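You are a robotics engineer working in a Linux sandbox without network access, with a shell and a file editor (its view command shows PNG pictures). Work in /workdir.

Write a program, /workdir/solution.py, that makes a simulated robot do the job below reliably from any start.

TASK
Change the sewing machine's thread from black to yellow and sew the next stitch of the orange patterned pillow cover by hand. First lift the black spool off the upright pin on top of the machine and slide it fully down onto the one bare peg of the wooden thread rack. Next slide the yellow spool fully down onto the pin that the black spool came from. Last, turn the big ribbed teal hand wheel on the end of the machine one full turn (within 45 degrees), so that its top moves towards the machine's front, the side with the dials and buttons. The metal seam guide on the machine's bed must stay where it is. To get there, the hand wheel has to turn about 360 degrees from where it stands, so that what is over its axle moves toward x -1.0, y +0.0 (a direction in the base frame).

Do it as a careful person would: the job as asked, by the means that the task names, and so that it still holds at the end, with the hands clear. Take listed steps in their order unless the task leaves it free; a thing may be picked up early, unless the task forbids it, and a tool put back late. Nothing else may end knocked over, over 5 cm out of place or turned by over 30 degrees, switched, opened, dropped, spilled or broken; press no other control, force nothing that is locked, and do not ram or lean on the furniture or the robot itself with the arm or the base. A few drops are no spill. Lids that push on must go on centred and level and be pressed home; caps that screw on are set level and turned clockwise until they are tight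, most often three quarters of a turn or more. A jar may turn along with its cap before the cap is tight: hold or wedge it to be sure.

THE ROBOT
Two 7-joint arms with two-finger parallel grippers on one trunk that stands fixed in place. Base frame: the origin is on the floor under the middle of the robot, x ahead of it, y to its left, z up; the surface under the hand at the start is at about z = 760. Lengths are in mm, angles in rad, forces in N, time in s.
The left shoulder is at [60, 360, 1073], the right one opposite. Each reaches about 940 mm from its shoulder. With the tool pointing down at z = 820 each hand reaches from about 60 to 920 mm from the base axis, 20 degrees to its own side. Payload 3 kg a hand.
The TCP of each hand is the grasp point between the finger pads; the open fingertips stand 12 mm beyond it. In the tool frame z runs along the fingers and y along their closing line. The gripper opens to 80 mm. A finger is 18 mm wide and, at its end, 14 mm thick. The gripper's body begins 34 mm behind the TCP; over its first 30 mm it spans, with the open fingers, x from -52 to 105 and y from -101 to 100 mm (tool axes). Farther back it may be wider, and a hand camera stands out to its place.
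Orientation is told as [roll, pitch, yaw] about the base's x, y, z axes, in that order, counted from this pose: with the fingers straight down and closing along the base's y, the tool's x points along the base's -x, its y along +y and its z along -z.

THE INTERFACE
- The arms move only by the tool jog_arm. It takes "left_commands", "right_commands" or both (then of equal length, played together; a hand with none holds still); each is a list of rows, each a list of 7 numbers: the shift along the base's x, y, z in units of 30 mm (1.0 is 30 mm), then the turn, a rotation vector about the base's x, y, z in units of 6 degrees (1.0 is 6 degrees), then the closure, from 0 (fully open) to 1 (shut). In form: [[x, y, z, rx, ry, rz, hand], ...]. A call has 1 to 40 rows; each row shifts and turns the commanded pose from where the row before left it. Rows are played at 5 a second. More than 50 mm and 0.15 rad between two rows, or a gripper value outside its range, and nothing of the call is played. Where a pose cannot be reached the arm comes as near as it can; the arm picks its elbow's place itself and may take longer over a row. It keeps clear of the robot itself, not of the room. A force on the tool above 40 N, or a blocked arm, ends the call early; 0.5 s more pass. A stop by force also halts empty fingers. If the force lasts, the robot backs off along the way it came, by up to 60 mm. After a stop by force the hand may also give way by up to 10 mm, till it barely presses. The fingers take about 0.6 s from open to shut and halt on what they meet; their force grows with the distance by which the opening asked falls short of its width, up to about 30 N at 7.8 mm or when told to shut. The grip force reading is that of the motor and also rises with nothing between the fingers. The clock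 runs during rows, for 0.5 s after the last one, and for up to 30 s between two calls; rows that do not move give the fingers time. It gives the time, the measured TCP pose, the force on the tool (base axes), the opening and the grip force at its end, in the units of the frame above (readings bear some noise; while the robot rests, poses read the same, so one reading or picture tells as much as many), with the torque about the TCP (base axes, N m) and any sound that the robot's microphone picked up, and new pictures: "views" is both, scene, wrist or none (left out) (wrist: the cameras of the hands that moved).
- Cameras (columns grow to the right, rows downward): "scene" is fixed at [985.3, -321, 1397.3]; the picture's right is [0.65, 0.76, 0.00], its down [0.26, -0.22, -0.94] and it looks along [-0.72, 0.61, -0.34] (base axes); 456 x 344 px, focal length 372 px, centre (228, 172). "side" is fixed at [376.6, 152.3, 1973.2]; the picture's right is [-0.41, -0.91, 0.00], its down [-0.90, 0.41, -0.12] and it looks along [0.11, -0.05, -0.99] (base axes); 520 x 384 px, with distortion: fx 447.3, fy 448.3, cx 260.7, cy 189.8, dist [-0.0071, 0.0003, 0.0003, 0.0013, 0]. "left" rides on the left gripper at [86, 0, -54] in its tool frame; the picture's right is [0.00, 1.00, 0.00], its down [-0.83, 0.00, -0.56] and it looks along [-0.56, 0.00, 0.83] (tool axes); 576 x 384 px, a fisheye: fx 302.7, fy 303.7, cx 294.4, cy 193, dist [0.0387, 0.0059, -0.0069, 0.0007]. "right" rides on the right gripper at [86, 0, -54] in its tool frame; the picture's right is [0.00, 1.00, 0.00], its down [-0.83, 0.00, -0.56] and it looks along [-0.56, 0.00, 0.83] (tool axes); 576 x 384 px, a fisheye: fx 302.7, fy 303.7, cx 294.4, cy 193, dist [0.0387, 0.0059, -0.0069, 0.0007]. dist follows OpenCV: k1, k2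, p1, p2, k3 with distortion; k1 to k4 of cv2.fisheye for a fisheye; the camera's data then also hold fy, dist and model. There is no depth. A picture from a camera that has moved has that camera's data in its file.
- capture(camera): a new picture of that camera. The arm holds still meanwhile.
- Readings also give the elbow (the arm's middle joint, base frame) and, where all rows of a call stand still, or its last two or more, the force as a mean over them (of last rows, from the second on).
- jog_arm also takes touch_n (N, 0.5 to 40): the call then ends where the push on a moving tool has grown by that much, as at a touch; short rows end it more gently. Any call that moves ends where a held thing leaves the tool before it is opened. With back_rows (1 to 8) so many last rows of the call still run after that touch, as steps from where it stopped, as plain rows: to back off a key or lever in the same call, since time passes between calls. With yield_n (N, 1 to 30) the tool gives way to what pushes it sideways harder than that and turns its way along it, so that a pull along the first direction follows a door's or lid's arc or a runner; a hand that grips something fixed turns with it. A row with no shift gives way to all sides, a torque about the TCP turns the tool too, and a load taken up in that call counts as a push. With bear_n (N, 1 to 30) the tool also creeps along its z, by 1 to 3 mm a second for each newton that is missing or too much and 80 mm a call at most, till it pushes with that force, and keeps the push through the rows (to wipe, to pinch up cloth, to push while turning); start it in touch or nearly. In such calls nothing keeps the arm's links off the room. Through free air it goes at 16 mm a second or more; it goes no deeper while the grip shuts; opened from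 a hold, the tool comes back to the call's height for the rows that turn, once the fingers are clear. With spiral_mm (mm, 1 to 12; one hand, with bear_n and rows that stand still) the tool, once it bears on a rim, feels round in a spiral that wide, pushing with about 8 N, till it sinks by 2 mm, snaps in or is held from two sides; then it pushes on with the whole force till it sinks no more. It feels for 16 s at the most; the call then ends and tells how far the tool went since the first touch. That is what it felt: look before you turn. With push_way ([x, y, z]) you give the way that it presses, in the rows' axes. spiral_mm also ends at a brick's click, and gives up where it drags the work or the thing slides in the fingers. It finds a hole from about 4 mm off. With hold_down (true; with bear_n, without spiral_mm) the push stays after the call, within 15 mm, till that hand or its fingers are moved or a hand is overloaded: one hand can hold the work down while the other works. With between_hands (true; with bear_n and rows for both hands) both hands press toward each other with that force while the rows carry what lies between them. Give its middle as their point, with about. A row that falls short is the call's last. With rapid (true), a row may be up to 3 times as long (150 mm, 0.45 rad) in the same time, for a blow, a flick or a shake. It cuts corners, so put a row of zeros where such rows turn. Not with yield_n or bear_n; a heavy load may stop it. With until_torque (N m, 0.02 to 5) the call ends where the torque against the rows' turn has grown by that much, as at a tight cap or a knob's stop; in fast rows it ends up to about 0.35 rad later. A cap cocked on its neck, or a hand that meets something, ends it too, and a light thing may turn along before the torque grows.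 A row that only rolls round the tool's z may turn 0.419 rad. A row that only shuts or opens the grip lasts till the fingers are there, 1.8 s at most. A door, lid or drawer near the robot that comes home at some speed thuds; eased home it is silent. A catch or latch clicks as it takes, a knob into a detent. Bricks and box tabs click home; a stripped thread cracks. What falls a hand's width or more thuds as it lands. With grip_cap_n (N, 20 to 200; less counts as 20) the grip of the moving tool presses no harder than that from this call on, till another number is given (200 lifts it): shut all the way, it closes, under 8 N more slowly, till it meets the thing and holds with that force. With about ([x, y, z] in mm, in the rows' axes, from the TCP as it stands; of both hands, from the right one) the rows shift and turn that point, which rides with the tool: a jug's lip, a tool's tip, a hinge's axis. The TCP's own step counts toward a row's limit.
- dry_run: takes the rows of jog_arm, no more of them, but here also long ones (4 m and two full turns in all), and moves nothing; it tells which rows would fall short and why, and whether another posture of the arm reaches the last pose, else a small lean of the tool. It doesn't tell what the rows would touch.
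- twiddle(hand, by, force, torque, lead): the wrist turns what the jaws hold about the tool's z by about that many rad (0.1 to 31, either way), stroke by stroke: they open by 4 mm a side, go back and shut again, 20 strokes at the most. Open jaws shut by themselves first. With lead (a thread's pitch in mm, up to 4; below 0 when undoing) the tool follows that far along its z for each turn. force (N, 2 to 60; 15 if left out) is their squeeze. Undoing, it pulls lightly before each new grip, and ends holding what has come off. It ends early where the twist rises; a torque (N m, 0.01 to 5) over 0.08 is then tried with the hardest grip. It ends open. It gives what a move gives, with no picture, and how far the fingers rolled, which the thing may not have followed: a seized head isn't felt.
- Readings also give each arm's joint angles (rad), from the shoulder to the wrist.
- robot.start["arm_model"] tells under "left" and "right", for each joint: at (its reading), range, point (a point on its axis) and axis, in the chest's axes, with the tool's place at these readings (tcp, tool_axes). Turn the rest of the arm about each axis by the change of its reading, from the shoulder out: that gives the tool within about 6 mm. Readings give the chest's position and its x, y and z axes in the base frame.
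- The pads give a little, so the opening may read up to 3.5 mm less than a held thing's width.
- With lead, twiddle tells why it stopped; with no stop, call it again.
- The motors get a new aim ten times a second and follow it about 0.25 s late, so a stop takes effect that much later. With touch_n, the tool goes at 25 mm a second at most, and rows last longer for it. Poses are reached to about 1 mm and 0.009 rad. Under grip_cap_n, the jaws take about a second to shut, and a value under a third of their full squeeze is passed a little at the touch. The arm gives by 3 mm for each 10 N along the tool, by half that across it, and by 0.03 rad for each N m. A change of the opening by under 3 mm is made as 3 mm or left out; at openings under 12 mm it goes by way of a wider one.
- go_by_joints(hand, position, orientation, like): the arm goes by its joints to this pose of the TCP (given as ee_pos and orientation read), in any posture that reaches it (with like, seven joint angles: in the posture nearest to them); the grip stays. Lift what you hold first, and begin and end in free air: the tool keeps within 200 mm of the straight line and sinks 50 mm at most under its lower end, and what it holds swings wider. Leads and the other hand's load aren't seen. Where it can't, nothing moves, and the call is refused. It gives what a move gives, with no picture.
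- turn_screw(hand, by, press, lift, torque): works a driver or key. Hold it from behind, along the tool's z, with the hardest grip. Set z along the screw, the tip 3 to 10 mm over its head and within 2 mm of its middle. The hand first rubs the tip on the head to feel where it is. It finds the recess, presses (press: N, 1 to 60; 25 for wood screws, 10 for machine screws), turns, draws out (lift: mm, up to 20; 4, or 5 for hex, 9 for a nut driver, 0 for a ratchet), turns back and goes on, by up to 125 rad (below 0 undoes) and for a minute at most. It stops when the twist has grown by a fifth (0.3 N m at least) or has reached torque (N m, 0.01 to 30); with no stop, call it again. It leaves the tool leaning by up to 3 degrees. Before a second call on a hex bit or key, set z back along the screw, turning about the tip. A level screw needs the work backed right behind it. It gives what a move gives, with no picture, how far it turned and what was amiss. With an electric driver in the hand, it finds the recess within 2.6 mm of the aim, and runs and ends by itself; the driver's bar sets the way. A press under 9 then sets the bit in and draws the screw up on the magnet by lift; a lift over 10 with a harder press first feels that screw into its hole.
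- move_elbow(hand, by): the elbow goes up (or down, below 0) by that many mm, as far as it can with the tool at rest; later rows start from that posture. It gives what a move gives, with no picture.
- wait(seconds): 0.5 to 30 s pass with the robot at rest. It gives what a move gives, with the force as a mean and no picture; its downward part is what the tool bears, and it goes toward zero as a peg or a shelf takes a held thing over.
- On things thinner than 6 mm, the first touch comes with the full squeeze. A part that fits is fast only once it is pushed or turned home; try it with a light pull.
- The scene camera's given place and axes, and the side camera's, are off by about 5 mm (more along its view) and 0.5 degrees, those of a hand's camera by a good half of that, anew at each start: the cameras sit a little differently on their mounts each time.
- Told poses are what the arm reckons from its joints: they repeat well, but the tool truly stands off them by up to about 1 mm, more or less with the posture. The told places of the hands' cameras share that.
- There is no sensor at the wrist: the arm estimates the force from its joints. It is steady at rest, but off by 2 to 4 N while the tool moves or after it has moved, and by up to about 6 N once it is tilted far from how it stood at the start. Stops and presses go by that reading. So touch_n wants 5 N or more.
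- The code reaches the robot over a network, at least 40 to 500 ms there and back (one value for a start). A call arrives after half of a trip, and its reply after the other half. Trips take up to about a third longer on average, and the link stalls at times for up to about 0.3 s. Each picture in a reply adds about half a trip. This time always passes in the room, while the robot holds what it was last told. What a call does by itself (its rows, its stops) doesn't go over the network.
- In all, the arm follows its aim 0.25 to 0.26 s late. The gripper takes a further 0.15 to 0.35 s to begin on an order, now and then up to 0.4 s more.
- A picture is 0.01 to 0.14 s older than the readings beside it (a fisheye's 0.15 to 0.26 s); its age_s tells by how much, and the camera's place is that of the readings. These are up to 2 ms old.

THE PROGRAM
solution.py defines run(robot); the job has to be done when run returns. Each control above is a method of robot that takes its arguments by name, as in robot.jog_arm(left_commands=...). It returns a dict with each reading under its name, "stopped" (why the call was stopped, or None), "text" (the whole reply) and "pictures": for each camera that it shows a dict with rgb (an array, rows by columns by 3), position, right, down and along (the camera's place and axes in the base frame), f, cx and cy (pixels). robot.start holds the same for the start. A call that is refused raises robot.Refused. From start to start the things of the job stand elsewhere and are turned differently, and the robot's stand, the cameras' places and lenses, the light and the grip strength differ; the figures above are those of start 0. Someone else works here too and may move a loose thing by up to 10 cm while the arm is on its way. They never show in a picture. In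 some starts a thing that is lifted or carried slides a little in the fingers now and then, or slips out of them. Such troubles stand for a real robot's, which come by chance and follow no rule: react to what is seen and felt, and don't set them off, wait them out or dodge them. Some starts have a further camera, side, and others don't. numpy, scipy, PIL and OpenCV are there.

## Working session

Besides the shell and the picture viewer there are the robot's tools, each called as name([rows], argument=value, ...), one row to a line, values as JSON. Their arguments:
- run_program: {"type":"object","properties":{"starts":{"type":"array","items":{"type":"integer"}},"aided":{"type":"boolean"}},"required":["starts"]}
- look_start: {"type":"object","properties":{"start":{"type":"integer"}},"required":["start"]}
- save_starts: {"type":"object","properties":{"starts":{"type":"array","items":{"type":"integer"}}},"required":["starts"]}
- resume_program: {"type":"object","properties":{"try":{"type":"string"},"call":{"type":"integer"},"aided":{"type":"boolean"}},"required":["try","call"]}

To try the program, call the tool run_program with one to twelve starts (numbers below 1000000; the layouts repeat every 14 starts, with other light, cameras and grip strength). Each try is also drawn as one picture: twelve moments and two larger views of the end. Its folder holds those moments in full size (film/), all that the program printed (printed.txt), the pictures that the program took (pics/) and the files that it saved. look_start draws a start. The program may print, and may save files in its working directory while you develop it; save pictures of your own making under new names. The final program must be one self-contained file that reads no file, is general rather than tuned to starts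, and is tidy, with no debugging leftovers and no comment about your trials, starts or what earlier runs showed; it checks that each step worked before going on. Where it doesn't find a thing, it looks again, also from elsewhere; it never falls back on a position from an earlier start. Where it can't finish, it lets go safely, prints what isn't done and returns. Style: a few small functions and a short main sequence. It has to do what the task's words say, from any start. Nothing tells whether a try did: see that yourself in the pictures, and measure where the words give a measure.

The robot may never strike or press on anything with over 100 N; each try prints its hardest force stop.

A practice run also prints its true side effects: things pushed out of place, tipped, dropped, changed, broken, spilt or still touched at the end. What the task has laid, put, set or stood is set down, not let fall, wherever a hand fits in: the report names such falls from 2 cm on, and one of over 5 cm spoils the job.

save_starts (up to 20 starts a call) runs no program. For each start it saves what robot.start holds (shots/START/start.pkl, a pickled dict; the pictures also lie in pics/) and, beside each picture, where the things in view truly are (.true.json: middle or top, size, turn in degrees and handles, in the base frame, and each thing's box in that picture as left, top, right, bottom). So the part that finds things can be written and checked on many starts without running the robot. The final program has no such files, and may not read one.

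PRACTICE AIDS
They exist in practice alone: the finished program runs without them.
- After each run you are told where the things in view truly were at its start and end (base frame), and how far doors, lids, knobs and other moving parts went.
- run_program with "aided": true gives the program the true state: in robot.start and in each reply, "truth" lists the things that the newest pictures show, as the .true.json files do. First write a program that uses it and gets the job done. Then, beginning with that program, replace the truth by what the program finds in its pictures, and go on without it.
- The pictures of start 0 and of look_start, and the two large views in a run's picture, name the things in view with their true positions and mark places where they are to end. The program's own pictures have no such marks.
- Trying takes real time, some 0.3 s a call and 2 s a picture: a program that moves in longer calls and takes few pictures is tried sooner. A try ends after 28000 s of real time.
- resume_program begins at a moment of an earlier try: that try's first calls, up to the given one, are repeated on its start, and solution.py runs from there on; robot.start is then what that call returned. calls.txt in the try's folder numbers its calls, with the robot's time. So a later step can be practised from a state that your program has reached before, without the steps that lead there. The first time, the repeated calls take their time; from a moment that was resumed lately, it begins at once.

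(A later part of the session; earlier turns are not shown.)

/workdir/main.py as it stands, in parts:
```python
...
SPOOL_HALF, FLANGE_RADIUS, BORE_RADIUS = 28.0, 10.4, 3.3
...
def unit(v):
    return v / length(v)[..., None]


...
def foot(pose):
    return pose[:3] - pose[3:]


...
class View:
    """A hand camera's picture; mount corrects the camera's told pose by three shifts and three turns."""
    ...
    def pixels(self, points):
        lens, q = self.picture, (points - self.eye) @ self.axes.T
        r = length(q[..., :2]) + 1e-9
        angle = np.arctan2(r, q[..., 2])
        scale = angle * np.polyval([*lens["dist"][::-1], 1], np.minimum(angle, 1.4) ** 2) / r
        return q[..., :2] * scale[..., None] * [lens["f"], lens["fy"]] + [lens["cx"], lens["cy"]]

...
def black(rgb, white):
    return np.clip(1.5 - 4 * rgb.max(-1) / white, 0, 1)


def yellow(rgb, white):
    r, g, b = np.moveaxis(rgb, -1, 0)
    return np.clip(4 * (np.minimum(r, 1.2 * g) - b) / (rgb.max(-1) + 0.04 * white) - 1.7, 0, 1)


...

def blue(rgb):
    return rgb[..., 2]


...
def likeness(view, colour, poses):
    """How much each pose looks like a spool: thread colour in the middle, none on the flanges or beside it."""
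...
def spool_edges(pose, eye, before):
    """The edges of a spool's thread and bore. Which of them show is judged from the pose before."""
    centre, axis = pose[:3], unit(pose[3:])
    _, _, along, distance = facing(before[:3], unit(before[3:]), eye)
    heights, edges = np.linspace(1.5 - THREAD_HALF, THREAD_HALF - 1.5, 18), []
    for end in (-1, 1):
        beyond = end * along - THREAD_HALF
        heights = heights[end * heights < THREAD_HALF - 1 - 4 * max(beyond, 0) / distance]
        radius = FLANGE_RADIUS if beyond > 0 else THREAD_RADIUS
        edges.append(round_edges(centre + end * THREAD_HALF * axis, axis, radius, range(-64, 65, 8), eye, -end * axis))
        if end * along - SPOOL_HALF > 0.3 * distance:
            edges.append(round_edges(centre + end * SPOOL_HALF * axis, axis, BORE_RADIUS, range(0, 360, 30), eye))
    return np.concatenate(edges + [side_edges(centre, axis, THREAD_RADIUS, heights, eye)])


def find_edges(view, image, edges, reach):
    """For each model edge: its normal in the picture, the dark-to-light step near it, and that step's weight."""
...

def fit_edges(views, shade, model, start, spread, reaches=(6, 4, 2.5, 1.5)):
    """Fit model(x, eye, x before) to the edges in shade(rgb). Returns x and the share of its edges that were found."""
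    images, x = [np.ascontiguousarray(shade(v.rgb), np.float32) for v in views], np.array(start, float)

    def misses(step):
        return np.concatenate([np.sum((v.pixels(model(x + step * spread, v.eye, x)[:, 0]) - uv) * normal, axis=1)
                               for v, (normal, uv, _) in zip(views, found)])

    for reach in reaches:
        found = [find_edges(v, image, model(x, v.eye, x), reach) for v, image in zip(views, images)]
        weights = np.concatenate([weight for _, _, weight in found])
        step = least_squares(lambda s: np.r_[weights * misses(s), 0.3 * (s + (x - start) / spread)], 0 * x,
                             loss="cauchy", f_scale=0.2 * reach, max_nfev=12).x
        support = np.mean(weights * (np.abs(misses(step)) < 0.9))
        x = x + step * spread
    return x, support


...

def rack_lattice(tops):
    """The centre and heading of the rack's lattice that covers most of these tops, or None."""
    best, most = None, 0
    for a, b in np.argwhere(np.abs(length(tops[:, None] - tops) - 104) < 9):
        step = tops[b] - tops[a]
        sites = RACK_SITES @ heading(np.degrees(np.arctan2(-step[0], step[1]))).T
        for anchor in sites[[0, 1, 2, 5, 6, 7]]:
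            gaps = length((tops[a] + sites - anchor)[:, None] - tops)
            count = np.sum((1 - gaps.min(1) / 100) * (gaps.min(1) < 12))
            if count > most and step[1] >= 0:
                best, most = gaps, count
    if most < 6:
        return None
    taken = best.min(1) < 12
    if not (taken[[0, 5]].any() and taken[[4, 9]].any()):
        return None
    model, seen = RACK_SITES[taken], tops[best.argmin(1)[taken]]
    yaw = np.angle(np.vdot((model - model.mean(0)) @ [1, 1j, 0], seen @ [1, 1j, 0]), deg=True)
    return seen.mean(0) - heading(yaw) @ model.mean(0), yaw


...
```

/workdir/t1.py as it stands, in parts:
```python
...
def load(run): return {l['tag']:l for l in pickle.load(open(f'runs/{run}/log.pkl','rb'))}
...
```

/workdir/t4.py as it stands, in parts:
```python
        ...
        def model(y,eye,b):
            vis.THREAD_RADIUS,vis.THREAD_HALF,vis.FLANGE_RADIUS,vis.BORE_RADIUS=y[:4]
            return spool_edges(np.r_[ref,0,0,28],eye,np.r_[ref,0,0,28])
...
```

View /workdir/view/a.png

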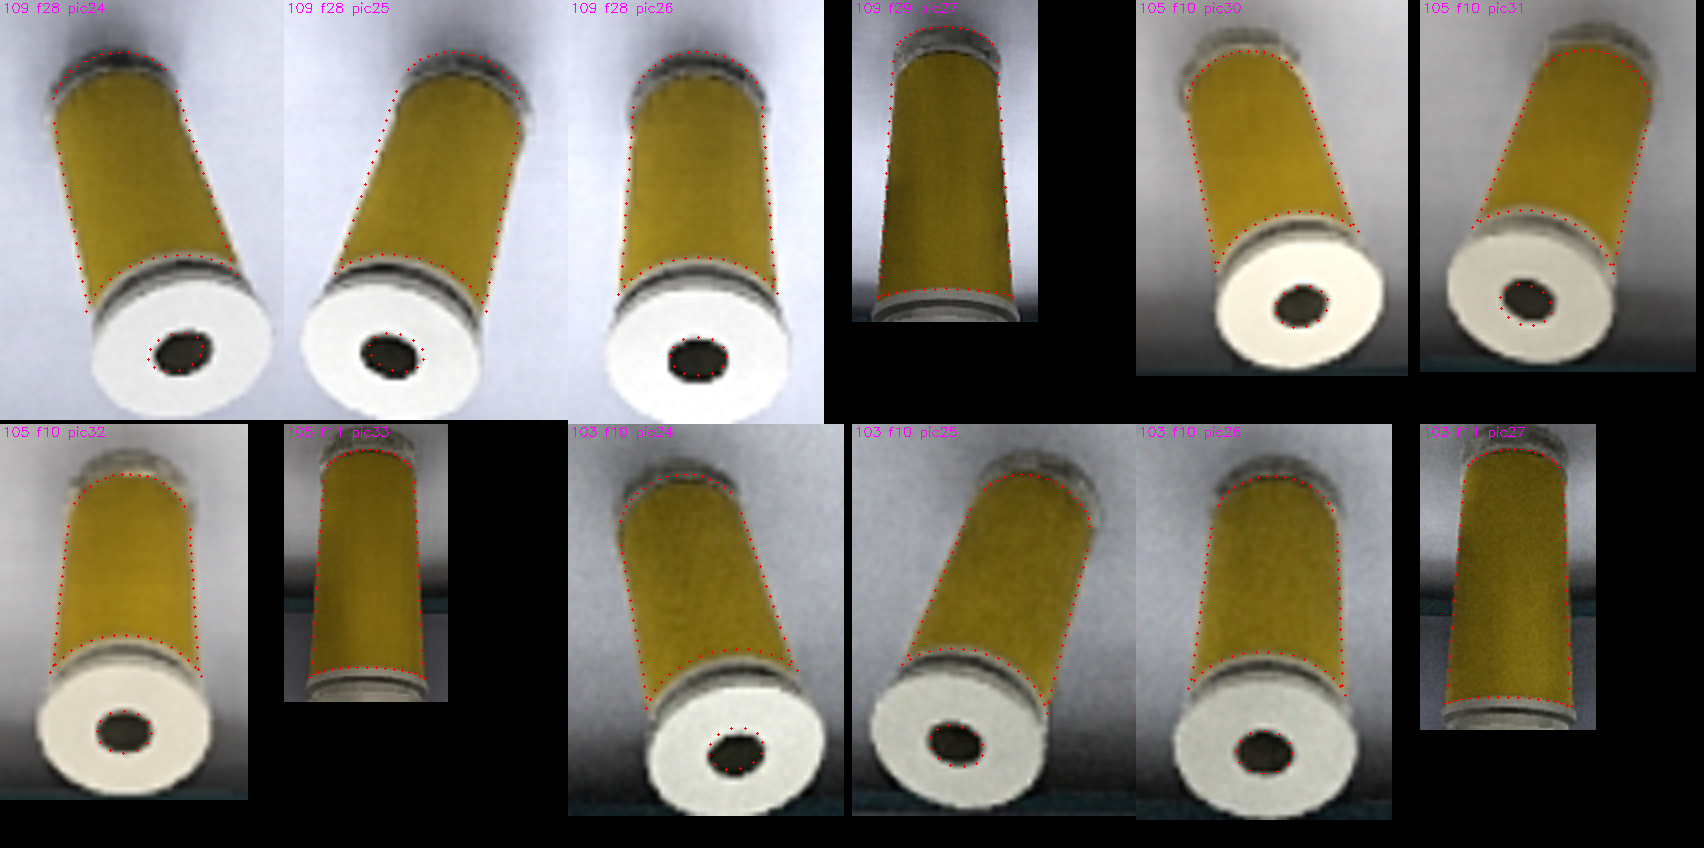

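```bash
cd /workdir && python - <<'EOF'
s=open('main.py').read()
def rep(a,b,n=1):
    global s
    assert s.count(a)==n,(a,s.count(a))
    s=s.replace(a,b)
a=s.index("def fit_edges("); b=s.index("def rack_lattice(")
s=s[:a]+'''def fit_edges(views, model, start, spread, stages):
    """Fit model(x, eye, x before) to the edges that each (shade, reach) stage finds; spread is the doubt in start.

    Returns x and the share of the model's edges that were found."""
    x = start

    def misses(x_new):
        return np.concatenate([np.sum((v.pixels(model(x_new, v.eye, x)[:, 0]) - uv) * normal, axis=1)
                               for v, (normal, uv, _) in zip(views, found)])

    def costs(change):
        return np.r_[reach / 5 * np.arcsinh(5 / reach * weights * misses(start + change * spread)), change]

    for shade, reach in stages:
        found = [find_edges(v, np.float32(shade(v.rgb, v.white)), model(x, v.eye, x), reach) for v in views]
        weights = np.concatenate([weight for _, _, weight in found])
        fitted = start + spread * least_squares(costs, (x - start) / spread, max_nfev=12).x
        x, support = fitted, np.mean(weights * (np.abs(misses(fitted)) < 0.9))
    return x, support


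def fit_spool(views, colour, guess, tilt=0.3):
    """A spool's pose near guess, and how well the pictures bear it out (0 to 1); tilt is the doubt in its axis."""
    def rough(rgb, white):
        return 100 - 100 * colour(rgb, white)

    spread = np.array([10, 10, 10, tilt, tilt, tilt])
    if abs(guess[5]) < 1:
        spread[3:5] = 10
    pose, support = fit_edges(views, spool_edges, guess, spread, [(rough, 8), (rough, 4), (blue, 2.5), (blue, 1.5)])
    pose = np.r_[pose[:3], SPOOL_HALF * unit(pose[3:])]
    looks = np.mean([likeness(v, colour, pose[None])[0] for v in views])
    trace("fit_spool", pose, support, looks, views=views, edges=lambda eye: spool_edges(pose, eye, pose))  # DBG
    return pose, support * np.clip(4 * looks, 0, 1)


'''+s[b:]
rep("def blue(rgb):","def blue(rgb, _):")
rep("end * along - SPOOL_HALF > 0.3 * distance","end * along - SPOOL_HALF > 0.15 * distance")
open('main.py','w').write(s)
EOF
cat > t11.py <<'EOF'
import sys,pickle,itertools
src=open('main.py').read(); exec(src)
np.set_printoptions(precision=2,suppress=True,linewidth=220)
def trace(*a,**k): pass
D=pickle.load(open('held.pkl','rb'))
TILT={('103',2):-10,('105',2):-10,('109',2):0}
def test(name,stages,tilt,col,VERB=0):
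    E=[]
    for key,grp in itertools.groupby([d for d in D if d['col']==col and not d['bad']],lambda d:(d['run'],d['g'])):
        e=[]
        for d in grp:
            l=d['l']; v=View(l['pic'],l['mount']); h=d['ref'].copy()
            if key in TILT: a=np.radians(TILT[key]); h[3:]=28*np.array([np.sin(a),0,-np.cos(a)])
            pose=np.r_[l['p']+l['R']@h[:3],l['R']@h[3:]]
            x,s=fit_edges([v],spool_edges,pose,np.r_[10,10,10,tilt,tilt,tilt],stages); x[3:]=28*unit(x[3:])
            e.append(np.r_[(foot(x)-foot(pose))@l['R'],((x-pose)[3:]@l['R'])[0],s])
        e=np.array(e); E.append(np.r_[e.mean(0),e.std(0)[:4],e[:,4].min()])
        if VERB: print(key,len(e),E[-1])
    E=np.array(E); print('==',name,col,tilt,'mean',E.mean(0),'std',E.std(0)[:4], 'min support %.2f'%E[:,-1].min())
ry=lambda c,w:100-100*yellow(c,w); rb=lambda c,w:100-100*black(c,w)
def lin(k): return lambda c,w:c[...,2]-k*c[...,0]+100*k
if __name__=='__main__':
  for t in (10,0.3,0.1):
    test('blue',[(ry,8),(ry,4),(blue,2.5),(blue,1.5)],t,'yellow',t==0.3)
    test('b-.4r',[(ry,8),(ry,4),(lin(.4),2.5),(lin(.4),1.5)],t,'yellow',t==0.3)
    test('blue',[(rb,8),(rb,4),(blue,2.5),(blue,1.5)],t,'black',t==0.3)
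EOF
python t11.py
```

```text
== blue yellow 10 mean [ 0.05  0.41  0.07 -0.3   0.79  0.24  0.14  0.29  0.2   0.74] std [0.5  0.28 0.99 0.35] min support 0.48
== b-.4r yellow 10 mean [-0.1   0.42  0.09 -0.22  0.81  0.21  0.14  0.26  0.18  0.77] std [0.49 0.27 0.99 0.3 ] min support 0.52
== blue black 10 mean [-0.    0.49 -0.2   0.03  0.94  0.19  0.16  0.17  0.07  0.91] std [0.24 0.21 0.22 0.17] min support 0.77
('rt0', 2) 8 [ 0.54  0.23 -0.08 -0.09  0.84  0.13  0.14  0.18  0.03  0.82]
('101', 2) 8 [ 0.19  0.7  -0.07 -0.08  0.91  0.23  0.13  0.1   0.02  0.88]
('102', 2) 8 [0.16 0.15 0.08 0.   0.95 0.14 0.1  0.14 0.02 0.89]
('103', 2) 6 [ 0.07  0.49 -1.09  0.05  0.72  0.12  0.17  0.21  0.02  0.65]
('103', 3) 8 [-0.54  0.58 -0.57  0.12  0.91  0.12  0.1   0.18  0.01  0.89]
('105', 2) 6 [0.77 0.03 1.75 0.08 0.8  0.05 0.16 0.13 0.02 0.67]
('105', 3) 8 [ 1.34  0.04 -0.79  0.04  0.82  0.16  0.13  0.11  0.02  0.79]
('107', 2) 8 [ 0.67  0.78 -0.69 -0.13  0.75  0.1   0.18  0.11  0.02  0.73]
('108', 2) 6 [ 0.37  0.13 -0.04 -0.01  0.88  0.18  0.1   0.12  0.01  0.84]
('109', 2) 6 [-0.19  0.59 -2.9  -0.07  0.63  0.62  0.16  0.6   0.06  0.46]
('109', 3) 8 [ 0.54  0.48 -0.62 -0.11  0.77  0.13  0.12  0.1   0.02  0.74]
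('110', 2) 8 [ 0.19  0.46  0.25 -0.03  0.87  0.18  0.12  0.15  0.03  0.82]
('111', 2) 8 [ 0.2   0.83 -0.76  0.02  0.83  0.15  0.18  0.09  0.02  0.8 ]
== blue yellow 0.3 mean [ 0.33  0.42 -0.43 -0.02  0.82  0.18  0.14  0.17  0.02  0.77] std [0.45 0.27 0.99 0.07] min support 0.46
('rt0', 2) 8 [ 0.25  0.21  0.12 -0.1   0.82  0.14  0.14  0.2   0.03  0.8 ]
('101', 2) 8 [ 0.03  0.7  -0.01 -0.05  0.93  0.21  0.13  0.1   0.03  0.91]
('102', 2) 8 [-0.06  0.15  0.2   0.01  0.95  0.15  0.1   0.14  0.02  0.92]
('103', 2) 6 [-0.09  0.54 -1.01  0.05  0.77  0.12  0.12  0.22  0.02  0.68]
('103', 3) 8 [-0.65  0.57 -0.55  0.14  0.91  0.12  0.1   0.19  0.01  0.88]
('105', 2) 6 [0.54 0.08 1.86 0.09 0.83 0.09 0.15 0.16 0.02 0.75]
('105', 3) 8 [ 1.18  0.04 -0.71  0.05  0.82  0.18  0.13  0.11  0.01  0.8 ]
('107', 2) 8 [ 0.49  0.79 -0.61 -0.12  0.77  0.1   0.18  0.1   0.02  0.74]
('108', 2) 6 [ 0.19  0.13  0.04 -0.    0.93  0.17  0.1   0.13  0.02  0.89]
('109', 2) 6 [-0.22  0.59 -2.94 -0.07  0.64  0.43  0.16  0.4   0.05  0.47]
('109', 3) 8 [ 0.43  0.47 -0.6  -0.08  0.76  0.14  0.12  0.1   0.02  0.75]
('110', 2) 8 [ 0.04  0.45  0.28 -0.    0.88  0.18  0.12  0.15  0.02  0.85]
('111', 2) 8 [-0.12  0.83 -0.56  0.02  0.8   0.15  0.18  0.11  0.02  0.78]
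== b-.4r yellow 0.3 mean [ 0.15  0.43 -0.34 -0.    0.83  0.17  0.13  0.16  0.02  0.79] std [0.43 0.26 1.02 0.07] min support 0.47
('rt0', 1) 9 [-0.22  0.46 -0.26 -0.    0.95  0.32  0.16  0.19  0.05  0.94]
('101', 1) 9 [ 0.24  0.64 -0.1  -0.11  0.97  0.21  0.11  0.24  0.03  0.95]
('102', 1) 9 [ 0.03  0.43 -0.42  0.13  0.98  0.23  0.19  0.14  0.04  0.96]
('103', 1) 9 [-0.47  0.54 -0.34  0.04  0.98  0.15  0.24  0.13  0.02  0.92]
('105', 1) 9 [ 0.14  0.06 -0.2   0.1   0.99  0.2   0.15  0.13  0.04  0.99]
('107', 1) 9 [-0.28  0.61  0.02 -0.05  0.82  0.18  0.15  0.13  0.01  0.77]
('108', 1) 9 [-0.04  0.25 -0.11  0.01  0.96  0.11  0.12  0.17  0.03  0.95]
('109', 1) 9 [ 0.25  0.5  -0.17 -0.01  0.83  0.21  0.13  0.15  0.03  0.79]
('110', 1) 9 [ 0.19  0.54 -0.08  0.08  0.96  0.2   0.15  0.16  0.01  0.94]
('111', 1) 9 [ 0.14  0.87 -0.21 -0.07  0.97  0.18  0.16  0.1   0.03  0.95]
== blue black 0.3 mean [-0.    0.49 -0.19  0.01  0.94  0.2   0.16  0.16  0.03  0.91] std [0.24 0.21 0.12 0.07] min support 0.77
== blue yellow 0.1 mean [ 0.36  0.45 -0.47 -0.    0.81  0.16  0.13  0.15  0.    0.75] std [0.45 0.26 1.04 0.01] min support 0.44
== b-.4r yellow 0.1 mean [ 0.17  0.44 -0.37 -0.    0.83  0.17  0.13  0.16  0.    0.78] std [0.44 0.26 1.05 0.01] min support 0.45
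== blue black 0.1 mean [-0.01  0.48 -0.17  0.    0.94  0.2   0.15  0.16  0.01  0.91] std [0.24 0.2  0.11 0.01] min support 0.79
```

```bash
cd /workdir && grep -E '^l ' runs/008_start105/out.txt | awk 'NR<=22 || (NR>40 && NR<70)' | cut -c1-125; python - <<'EOF'
import re,glob,numpy as np
for f in sorted(glob.glob('runs/008*/out.txt')):
    for side in 'lr':
        O=np.array([[float(x) for x in re.findall(r'\[([^\]]*)\]',l)[1].split()] for l in open(f) if l.startswith(side+' ') and 'stopped' not in l])
        print(f[14:17],side,len(O),np.median(O,0).round(1),np.percentile(np.linalg.norm(O,axis=1),[50,90]).round(1),end='   ')
    print()
EOF
```

```text
l 6.8 [ 500.  150. 1240.    0.    0.    0.] [ 0.4 -0.3 -0.3] F [1.4 0.4 0.5] w 80.1 pic0 
l 10.6 [ 330.  150. 1240.    0.   10.    0.] [ 0.1  0.2 -0.1] F [-0.4 -0.4  1. ] w 80.1 pic1 
l 14.4 [ 312.7  -48.5 1008.4    0.     0.     0. ] [-0.1 -0.2 -0.3] F [ 0.6 -0.5  1.1] w 80.1 pic2 
l 17.6 [366.8 -68.4 942.    0.    0.   50. ] [ 0.6 -0.1 -0.4] F [ 0.9 -0.6  0.4] w 80.1 pic3 
l 21.4 [408.8 -48.5 932.6   0.   25.    0. ] [0.8 0.2 0.6] F [-1.  -0.3 -0.9] w 80.1 pic4 
l 25.4 [368.6 -27.2 942.    0.    0.  -55. ] [ 0.4 -0.1  0.1] F [ 0.5 -0.5  0.8] w 80.1 pic5 
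l 29.1 [ 384.4  -46.   963.8    0.    15.  -110. ] [ 0.2 -0.2  1. ] F [ 0.5  1.1 -1.2] w 80.1 pic6 
l 34.4 [ 330. -140. 1240.    0.   10.    0.] [ 0.2 -0.5  1.9] F [-0.1 -0.9  0.4] w 80.1 pic7 
l 38.1 [ 316.1  -53.2 1008.4    0.     0.     0. ] [ 0.1 -1.6  2.3] F [-0.4  0.8  0.3] w 80.1 pic8 
l 41.2 [370.1 -73.1 942.    0.    0.   50. ] [ 0.3 -1.   1.5] F [-1.2 -0.8  1.7] w 80.1 pic9 
l 44.9 [412.2 -53.2 932.6   0.   25.    0. ] [-0.2 -0.7  2.5] F [-0.2 -0.8 -0.3] w 80.1 pic10 
l 48.9 [371.9 -31.9 942.    0.    0.  -55. ] [ 0.1 -1.6  2.7] F [ 0.3 -0.6 -0.3] w 80.1 pic11 
l 52.7 [ 387.8  -50.7  963.8    0.    15.  -110. ] [-0.3 -2.1  3. ] F [0.4 1.2 0.9] w 80.1 pic12 
l 58.2 [ 669.   218.6 1165.     0.     0.    -1.5] [-0.8 -2.5  2.3] F [0.4 1.  0.5] w 80.1  
l 59.9 [ 668.1  183.6 1165.     0.     0.    -1.5] [-1.  -2.8  2.2] F [ 0.  -1.1  0.7] w 80.1 pic13 
l 61.8 [ 669.9  253.6 1165.     0.     0.    -1.5] [-0.5 -2.3  2.5] F [1.5 0.1 1.1] w 80.1 pic14 
l 63.6 [ 669.   218.6 1165.     0.     0.    -1.5] [-1.1 -1.8  2.5] F [-0.1  1.   0.9] w 80.1 pic15 
l 65.9 [ 669.   218.6 1165.     0.     0.    -1.5] [-1.  -1.7  2.5] F [-0.2  1.   0.9] w 44.0  
l 67.2 [ 671.3  222.2 1152.3    0.     0.    -0.7] [-0.9 -2.2  3. ] F [0.6 0.9 0.6] w 44.0  
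l 68.6 [ 671.3  222.2 1117.3    0.     0.    -0.7] [-1.  -2.   2.5] F [ 0.8 -0.6  0.9] w 44.0  
l 70.3 [ 672.2  224.1 1092.3    0.     0.    -0.7] [-1.1 -1.8  2.9] F [ 1.9 -0.1  0.1] w 44.0  
l 71.7 [ 672.2  224.1 1092.3    0.     0.    -0.7] [-1.1 -1.9  2.9] F [1.9 0.  0.1] w 44.0 pic16 
l 110.2 [355.6 -47.6 810.2   0.    0.3  -0.9] [-0.8 -3.1  5.5] F [-1.5  0.3  9. ] w 21.3  
l 111.7 [355.6 -47.6 810.2   0.    0.3  -0.9] [-0.8 -3.2  5.5] F [-1.4  0.   8.8] w 21.3 pic25 
l 113.9 [355.6 -47.6 810.2   0.    0.3  -0.9] [-0.7 -3.   5.4] F [-0.2 -0.6  0.5] w 29.5  
l 115.8 [355.6 -47.6 870.2   0.    0.3  -0.9] [-1.3 -3.2  2.1] F [1.1 0.3 0.3] w 29.5  
l 117.3 [347.6 -50.  885.1   0.    0.   -0.7] [-1.3 -2.3  2.5] F [0.9 0.1 0.6] w 29.5  
l 119.1 [347.1 -85.  885.1   0.    0.   -0.7] [-1.3 -2.1  2.4] F [0.9 1.2 1.7] w 29.5 pic26 
l 121.3 [348.  -15.  885.1   0.    0.   -0.7] [-1.7 -3.   2. ] F [ 0.6 -0.2 -0.3] w 29.5 pic27 
l 123.0 [347.6 -50.  885.1   0.    0.   -0.7] [-1.5 -3.1  2.2] F [-0.4  0.   0.5] w 29.5 pic28 
l 127.4 [ 330.  150. 1240.    0.   10.    0.] [-1.3 -2.6  2.6] F [ 1.4 -0.4  0. ] w 29.5 pic29 
l 131.3 [484.5 250.6 871.1   0.    0.   -0.7] [-1.5 -2.   2.6] F [-0.3 -0.7  1.9] w 29.5  
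l 132.9 [484.  215.6 871.1   0.    0.   -0.7] [-1.4 -2.   3. ] F [ 1.2 -1.  -0.3] w 29.5 pic30 
l 135.1 [484.9 285.6 871.1   0.    0.   -0.7] [-1.4 -2.5  2.8] F [1.8 0.4 1.9] w 29.5 pic31 
l 137.0 [484.5 250.6 871.1   0.    0.   -0.7] [-1.2 -2.4  3. ] F [-0.3  0.1 -0.7] w 29.5 pic32 
l 139.2 [484.5 250.6 871.1   0.    0.   -0.7] [-1.2 -2.4  3. ] F [-0.2  0.1 -0.6] w 44.4  
l 140.6 [487.9 247.1 860.1   0.  -10.   -0.7] [-1.2 -2.9  2.8] F [-0.5 -0.7  0.9] w 44.4  
l 142.1 [487.9 247.1 825.1   0.  -10.   -0.7] [-1.  -2.4  2.9] F [ 0.2 -1.8  0.1] w 44.4  
l 143.7 [488.8 249.5 800.1   0.  -10.   -0.7] [-1.5 -2.4  2.7] F [-0.2  0.   1.1] w 44.4  
l 145.2 [488.8 249.5 800.1   0.  -10.   -0.7] [-1.4 -2.3  2.8] F [-0.2  0.1  1.2] w 44.4 pic33 
l 147.2 [488.8 249.5 800.1   0.  -10.   -0.7] [-1.4 -2.3  2.8] F [-0.1  0.   1.2] w 19.8  
l 148.4 [488.8 249.5 806.1   0.  -10.   -0.7] [-1.2 -2.7  3.2] F [ 0.1  0.3 -0.2] w 19.8  
l 150.3 [488.8 249.5 826.1   0.  -10.   -0.7] [-1.  -2.2  2.9] F [ 0.6 -0.5 -0.3] w 19.8 pic34 
l 156.5 [ 674.3  222.7 1176.    -1.1  -18.4   -0.7] [-1.6 -2.3  3.3] F [ 0.6  0.3 -1.8] w 19.8 pic35 
l 158.9 [ 683.   221.7 1170.8    0.3   -6.5   -0.7] [-1.9 -2.   3.5] F [0.5 0.  0.6] w 19.8  
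l 160.8 [ 682.6  186.7 1170.6    0.3   -6.5   -0.7] [-1.4 -2.4  3.4] F [1.1 0.1 0.2] w 19.8 pic36 
l 162.9 [ 683.5  256.7 1171.     0.3   -6.5   -0.7] [-1.5 -2.9  3.6] F [ 0.4 -0.1 -0.7] w 19.8 pic37 
l 164.9 [ 683.   221.7 1170.8    0.3   -6.5   -0.7] [-1.5 -2.3  3.1] F [ 0.9 -0.8 -0.6] w 19.8 pic38 
l 167.1 [ 682.9  221.9 1150.8    0.3   -6.5   -0.7] [-1.4 -2.8  2.8] F [1.4 0.6 0.6] w 19.8 pic39 
l 169.9 [ 667.7  222.2 1154.9    0.4  -17.3   -0.7] [-1.5 -2.1  2.7] F [ 0.4 -1.3 -0.4] w 19.8  
l 171.2 [ 668.6  223.4 1151.3    0.4  -17.3   -0.7] [-1.7 -2.6  3.6] F [ 0.4 -0.3 -1.2] w 19.8  
101 l 80 [ 0.2 -1.2 -0.1] [1.5 2.3]   101 r 20 [ 0.  -1.   1.4] [1.8 2.1]   
102 l 79 [-0.9  0.2  0.2] [1.2 2.2]   102 r 20 [0.6 0.2 0.5] [0.9 1.2]   
103 l 163 [0.  0.2 0.6] [1.1 2.9]   103 r 20 [ 1.   0.6 -0.3] [1.4 2.3]   
104 l 11 [-1.1 -0.3  0. ] [1.2 1.6]   104 r 2 [-0.1 -0.1 -0. ] [0.3 0.3]   
105 l 131 [-1.  -2.   2.4] [3.7 4.5]   105 r 20 [-0.7  0.9 -0.2] [1.2 1.7]   
106 l 58 [-0.1  0.1  0.2] [1.1 2.4]   106 r 2 [-1.4 -0.2  0.3] [1.5 2.1]   
107 l 78 [-0.1 -0.2  0. ] [0.9 1.3]   107 r 20 [-0.  -1.1  0.1] [1.4 1.8]   
108 l 159 [-0.3  0.2 -0.2] [0.8 1.5]   108 r 20 [ 0.1 -0.6  0.9] [1.1 1.5]   
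109 l 191 [-1.2 -1.3  0.3] [1.9 2.6]   109 r 20 [-0.4  0.2  1. ] [1.6 2.2]   
110 l 78 [ 0.1 -0.2  0.3] [0.7 1.7]   110 r 20 [-0.3  0.3  0.3] [0.6 0.9]   
111 l 79 [ 0.4 -0.4  0.4] [0.9 1.7]   111 r 20 [-1.2 -1.2  1.3] [2.2 2.7]   
113 l 11 [-0.4  0.   0.4] [0.6 1.4]   113 r 2 [-0.8 -0.2 -0.8] [1.2 1.4]   
```

```bash
cd /workdir && wc -l main.py && sed -n 1,330p main.py
```

```text
1032 main.py
"""Change a sewing machine's thread from black to yellow, then turn its hand wheel once.

Lengths are in mm and angles in degrees. A tool pose is (x, y, z, roll, pitch, yaw) in the base frame.
A spool's pose is its centre followed by the vector from there to its upper end.
"""
from itertools import product

import cv2
import numpy as np
from scipy import ndimage
from scipy.optimize import least_squares
from scipy.spatial.transform import Rotation

X, Y, Z = np.eye(3)
DOWN = np.diag([-1.0, 1.0, -1.0])
CAMERA_PLACE, CAMERA_WAY = np.array([86.0, 0, -54]), np.array([-0.56, 0, 0.83])

SPOOL_HALF, FLANGE_RADIUS, BORE_RADIUS = 28.0, 10.4, 3.3
THREAD_HALF, THREAD_RADIUS = 22.25, 9.48
RACK_BOARD, RACK_HEIGHT = 14.0, 70.0
RACK_SITES = np.array([(48 * row, 52 * place, 0) for row in (-0.5, 0.5) for place in range(-2, 3)])

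# The machine's shape, from the foot of its pin: x toward its back, y toward its needle end.
MACHINE_HEIGHT, BED_HEIGHT = 294.0, 80.0
MACHINE_BOXES = [((-122, -122, -294), (44, 267, -214)), ((-63, -122, -294), (40, 267, 0)),
                 ((-80, -90, -165), (-63, 250, -20)), ((-49, -146, -83), (21, -122, -13)),
                 ((-28, 20, 0), (28, 170, 14)), ((-40, -105, 0), (-20, -58, 22))]
HANDLE = np.array([(22, y, 6) for y in range(45, 146, 5)] + [(x, y, 6) for x in (-15, -5, 5) for y in (31, 155)])
WHEEL_CENTRE, WHEEL_RADIUS, WHEEL_RIM, WHEEL_FACE = np.array([-14.0, -132, -48]), 34.5, 8.0, 12.0

GRIP_HEIGHT, RELEASE = 38.0, 29.0
NUDGES = [(0, 0), (1.1, 0), (-1.1, 0), (0, 1.1), (0, -1.1), (2.2, 0), (-2.2, 0), (1.1, 1.1), (-1.1, -1.1),
          (1.1, -1.1), (-1.1, 1.1)]


class Trouble(Exception):
    """A step did not work."""


class NotFound(Trouble):
    """A thing was not seen from any viewpoint."""


# ---------------------------------------------------------------- geometry

def length(v):
    return np.linalg.norm(v, axis=-1)


def unit(v):
    return v / length(v)[..., None]


def wrap(degrees):
    return (degrees + 180) % 360 - 180


def heading(degrees):
    return Rotation.from_euler("z", degrees, degrees=True).as_matrix()


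def tool_axes(angles):
    return Rotation.from_euler("xyz", angles, degrees=True).as_matrix() @ DOWN


def raised(pose, by):
    return pose + np.r_[by * Z, 0, 0, 0]


def standing_on(point):
    return np.r_[point + SPOOL_HALF * Z, SPOOL_HALF * Z]


def foot(pose):
    return pose[:3] - pose[3:]


def upright(pose):
    return pose[5] > 0.95 * SPOOL_HALF


def plane(centre, half, step):
    s = np.arange(-half, half + step / 2, step)
    return centre + s[:, None, None] * X + s[None, :, None] * Y


def block(low, high, margin):
    """Balls (x, y, z, radius) that fill a box."""
    sides = [np.linspace(a, b, 2 + int(abs(b - a) / 22)) for a, b in zip(low, high)]
    return np.array([(*point, margin) for point in product(*sides)])


def facing(centre, axis, eye):
    """Unit vectors across a cylinder toward the eye and sideways, and the eye's offsets along and from its axis."""
    along = np.sum((eye - centre) * axis, axis=-1)
    across = eye - centre - along[..., None] * axis + 1e-6
    return unit(across), np.cross(axis, unit(across)), along, length(across)


# ---------------------------------------------------------------- pictures

class View:
    """A hand camera's picture; mount corrects the camera's told pose by three shifts and three turns."""

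    def __init__(self, picture, mount):
        self.picture, self.rgb = picture, picture["rgb"].astype(np.float32)
        self.white = float(np.percentile(self.rgb.max(-1), 85))
        self.set_mount(mount)

    def set_mount(self, mount):
        u, _, v = np.linalg.svd([self.picture[k] for k in ("right", "down", "along")])
        self.eye = self.picture["position"] + mount[:3] @ u @ v
        self.axes = Rotation.from_rotvec(mount[3:], degrees=True).as_matrix() @ u @ v

    def pixels(self, points):
        lens, q = self.picture, (points - self.eye) @ self.axes.T
        r = length(q[..., :2]) + 1e-9
        angle = np.arctan2(r, q[..., 2])
        scale = angle * np.polyval([*lens["dist"][::-1], 1], np.minimum(angle, 1.4) ** 2) / r
        return q[..., :2] * scale[..., None] * [lens["f"], lens["fy"]] + [lens["cx"], lens["cy"]]

    def shows(self, uv, margin):
        return np.all((uv >= margin) & (uv < np.array(self.rgb.shape[1::-1]) - margin), axis=-1)

    def colours(self, points):
        """The colours seen at a two-dimensional array of points; plain grey outside the picture."""
        return cv2.remap(self.rgb, self.pixels(points).astype(np.float32), None, cv2.INTER_LINEAR,
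                         borderValue=[0.45 * self.white] * 3)


def black(rgb, white):
    return np.clip(1.5 - 4 * rgb.max(-1) / white, 0, 1)


def yellow(rgb, white):
    r, g, b = np.moveaxis(rgb, -1, 0)
    return np.clip(4 * (np.minimum(r, 1.2 * g) - b) / (rgb.max(-1) + 0.04 * white) - 1.7, 0, 1)


def teal(rgb):
    return (np.minimum(rgb[..., 1], rgb[..., 2]) - rgb[..., 0]) / (rgb.max(-1) + 15)


def blue(rgb, _):
    return rgb[..., 2]


def bore_centre(view, guess):
    """The centre of the dark bore in the level spool end near guess."""
    for _ in range(3):
        grid = plane(guess, 8, 0.25)
        grey, r = view.colours(grid).mean(-1), length(grid - guess)
        light, dark = np.median(grey[(r > 5) & (r < 8)]), grey[r < 4].min()
        weight = np.clip(2 * (light - grey) / max(light - dark, 1) - 0.5, 1e-6, 1) * (r < 6)
        guess = np.tensordot(weight, grid, 2) / weight.sum()
    return guess


def spool_tops(view, centre, half):
    """The tops of upright spools about level with centre: dark bores in pale rings."""
    grid = plane(centre, half, 1.0)
    pale = cv2.GaussianBlur(view.colours(grid).min(-1), (0, 0), 1.0)
    ring = np.array([np.roll(pale, (round(7 * np.cos(a)), round(7 * np.sin(a))), (0, 1))
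                     for a in np.radians(range(0, 360, 30))])
    score = (ring.min(0) - pale) / (ring.max(0) + 30) * view.shows(view.pixels(grid), 12)
    peaks = grid[(score == ndimage.maximum_filter(score, 15)) & (score > 0.17)]
    return np.array([bore_centre(view, peak) for peak in peaks]).reshape(-1, 3)


def likeness(view, colour, poses):
    """How much each pose looks like a spool: thread colour in the middle, none on the flanges or beside it."""
    centres, axes = poses[:, :3], unit(poses[:, 3:])
    front, side, along, distance = facing(centres, axes, view.eye)
    spots = np.array([(s, 8, t) for s in (-17, -6, 6, 17) for t in (-5, 5)] + [(-25.5, 10, 0), (25.5, 10, 0)]
                     + [(s, 0, t) for s in (-15, 0, 15) for t in (-14, 14)], float)
    points = centres[:, None] + spots @ np.stack([axes, front, side], axis=1)
    seen = np.concatenate([colour(view.colours(part), view.white)
                           for part in np.array_split(points, len(points) // 30000 + 1)])
    return seen[:, :8].mean(1) - 0.35 * seen[:, 8:10].sum(1) - 0.7 * seen[:, 10:].mean(1)


def side_edges(centre, axis, radius, heights, eye):
    """A cylinder's two outline edges, as rows of (point, tangent, way to the dark side)."""
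    front, side, _, distance = facing(centre, axis, eye)
    cos = min(radius / distance, 0.99)
    outward = [cos * front + sign * np.sqrt(1 - cos ** 2) * side for sign in (-1, 1)]
    return np.array([(centre + h * axis + radius * out, axis, -out)
                     for out in outward for h in heights]).reshape(-1, 3, 3)


def round_edges(centre, axis, radius, angles, eye, dark=None):
    """A circle's edge at these angles from the eye's side; dark inside unless another way is given."""
    front, side, _, _ = facing(centre, axis, eye)
    out = np.outer(np.cos(np.radians(angles)), front) + np.outer(np.sin(np.radians(angles)), side)
    return np.stack([centre + radius * out, np.cross(axis, out), -out if dark is None else 0 * out + dark], axis=1)


def spool_edges(pose, eye, before):
    """The edges of a spool's thread and bore. Which of them show is judged from the pose before."""
    centre, axis = pose[:3], unit(pose[3:])
    _, _, along, distance = facing(before[:3], unit(before[3:]), eye)
    heights, edges = np.linspace(1.5 - THREAD_HALF, THREAD_HALF - 1.5, 18), []
    for end in (-1, 1):
        beyond = end * along - THREAD_HALF
        heights = heights[end * heights < THREAD_HALF - 1 - 4 * max(beyond, 0) / distance]
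        radius = FLANGE_RADIUS if beyond > 0 else THREAD_RADIUS
        edges.append(round_edges(centre + end * THREAD_HALF * axis, axis, radius, range(-64, 65, 8), eye, -end * axis))
        if end * along - SPOOL_HALF > 0.15 * distance:
            edges.append(round_edges(centre + end * SPOOL_HALF * axis, axis, BORE_RADIUS, range(0, 360, 30), eye))
    return np.concatenate(edges + [side_edges(centre, axis, THREAD_RADIUS, heights, eye)])


def find_edges(view, image, edges, reach):
    """For each model edge: its normal in the picture, the dark-to-light step near it, and that step's weight."""
    uv = view.pixels(edges[:, 0])
    tangent = unit(view.pixels(edges[:, 0] + 0.1 * edges[:, 1]) - uv + 1e-9)
    normal = tangent[:, ::-1] * [1, -1]
    normal *= -np.sign(np.sum(normal * (view.pixels(edges[:, 0] + 0.1 * edges[:, 2]) - uv), axis=1))[:, None]
    steps = np.arange(-reach - 3, reach + 3.01, 0.25)
    lines = uv[:, None] + steps[:, None] * normal[:, None]
    profile = np.mean([cv2.remap(image, np.float32(lines + s * tangent[:, None]), None, cv2.INTER_LINEAR,
                                 borderMode=cv2.BORDER_REPLICATE) for s in (-1, 0, 1)], axis=0)
    slope = 4 * ndimage.gaussian_filter1d(profile, 3, axis=1, order=1, mode="nearest")
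    best = 12 + np.argmax((slope * np.exp(-0.3 * (steps / reach) ** 2))[:, 12:-12], axis=1)
    before, peak, after = (slope[np.arange(len(best)), best + k] for k in (-1, 0, 1))
    offset = steps[best] + np.clip((after - before) / np.maximum(2 * (2 * peak - before - after), 1e-3), -1, 1) / 4
    weight = np.clip(peak / (0.04 * np.abs(profile).max(1) + 2) - 0.3, 0, 1) * (np.abs(offset) < reach)
    return normal, uv + offset[:, None] * normal, weight * view.shows(uv, 3)


def fit_edges(views, model, start, spread, stages):
    """Fit model(x, eye, x before) to the edges that each (shade, reach) stage finds; spread is the doubt in start.

    Returns x and the share of the model's edges that were found."""
    x = start

    def misses(x_new):
        return np.concatenate([np.sum((v.pixels(model(x_new, v.eye, x)[:, 0]) - uv) * normal, axis=1)
                               for v, (normal, uv, _) in zip(views, found)])

    def costs(change):
        return np.r_[reach / 5 * np.arcsinh(5 / reach * weights * misses(start + change * spread)), change]

    for shade, reach in stages:
        found = [find_edges(v, np.float32(shade(v.rgb, v.white)), model(x, v.eye, x), reach) for v in views]
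        weights = np.concatenate([weight for _, _, weight in found])
        fitted = start + spread * least_squares(costs, (x - start) / spread, max_nfev=12).x
        x, support = fitted, np.mean(weights * (np.abs(misses(fitted)) < 0.9))
    return x, support


def fit_spool(views, colour, guess, tilt=0.3):
    """A spool's pose near guess, and how well the pictures bear it out (0 to 1); tilt is the doubt in its axis."""
    def rough(rgb, white):
        return 100 - 100 * colour(rgb, white)

    spread = np.array([10, 10, 10, tilt, tilt, tilt])
    if abs(guess[5]) < 1:
        spread[3:5] = 10
    pose, support = fit_edges(views, spool_edges, guess, spread, [(rough, 8), (rough, 4), (blue, 2.5), (blue, 1.5)])
    pose = np.r_[pose[:3], SPOOL_HALF * unit(pose[3:])]
    looks = np.mean([likeness(v, colour, pose[None])[0] for v in views])
    trace("fit_spool", pose, support, looks, views=views, edges=lambda eye: spool_edges(pose, eye, pose))  # DBG
    return pose, support * np.clip(4 * looks, 0, 1)


def rack_lattice(tops):
    """The centre and heading of the rack's lattice that covers most of these tops, or None."""
    best, most = None, 0
    for a, b in np.argwhere(np.abs(length(tops[:, None] - tops) - 104) < 9):
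        step = tops[b] - tops[a]
        sites = RACK_SITES @ heading(np.degrees(np.arctan2(-step[0], step[1]))).T
        for anchor in sites[[0, 1, 2, 5, 6, 7]]:
            gaps = length((tops[a] + sites - anchor)[:, None] - tops)
            count = np.sum((1 - gaps.min(1) / 100) * (gaps.min(1) < 12))
            if count > most and step[1] >= 0:
                best, most = gaps, count
    if most < 6:
        return None
    taken = best.min(1) < 12
    if not (taken[[0, 5]].any() and taken[[4, 9]].any()):
        return None
    model, seen = RACK_SITES[taken], tops[best.argmin(1)[taken]]
    yaw = np.angle(np.vdot((model - model.mean(0)) @ [1, 1j, 0], seen @ [1, 1j, 0]), deg=True)
    return seen.mean(0) - heading(yaw) @ model.mean(0), yaw


def machine_heading(view, pin):
    """The machine's turn about the vertical, from its teal handle; None if that doesn't show."""
    yaws = np.arange(-180, 180, 0.25)
    score = np.clip(teal(view.colours(pin + HANDLE @ heading(yaws).transpose(0, 2, 1))), 0, 0.3).mean(1)
    off = wrap(yaws - yaws[score.argmax()])
    weight = np.clip(score - 0.7 * score.max(), 1e-9, None) * (np.abs(off) < 8)
    trace("heading", yaws[score.argmax()], score.max())  # DBG
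    return yaws[score.argmax()] + np.average(off, weights=weight) if score.max() > 0.1 else None


# ---------------------------------------------------------------- what is known of the room

class Spool:
    def __init__(self, name, colour):
        self.name, self.colour, self.pose = name, colour, None


class Post:
    """The machine's pin or the rack's bare peg; yaw is the tool's heading that suits it."""

    def __init__(self, height, radius):
        self.height, self.radius, self.seat, self.yaw = height, radius, None, 0.0

    def bears(self, pose):
        off = foot(pose) - self.seat
        return upright(pose) and length(off[:2]) < 3.5 and abs(off[2]) < 2.5


class Room:
    def __init__(self):
        self.table, self.rack, self.bare_site = 760.0, None, None
        self.pin, self.peg = Post(48.0, 2.37), Post(42.0, 2.23)
        self.black, self.yellow = Spool("black spool", black), Spool("yellow spool", yellow)

    def sites(self):
        return self.rack + RACK_SITES @ heading(self.peg.yaw).T

    def see_rack(self, view, half):
        """Update the rack's place from a picture. Returns whether it was seen."""
        centre = np.r_[[500, 100] if self.rack is None else self.rack[:2], self.table + RACK_HEIGHT]
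        found = rack_lattice(spool_tops(view, centre, half))
        trace("see_rack", found)  # DBG
        if found is None:
```

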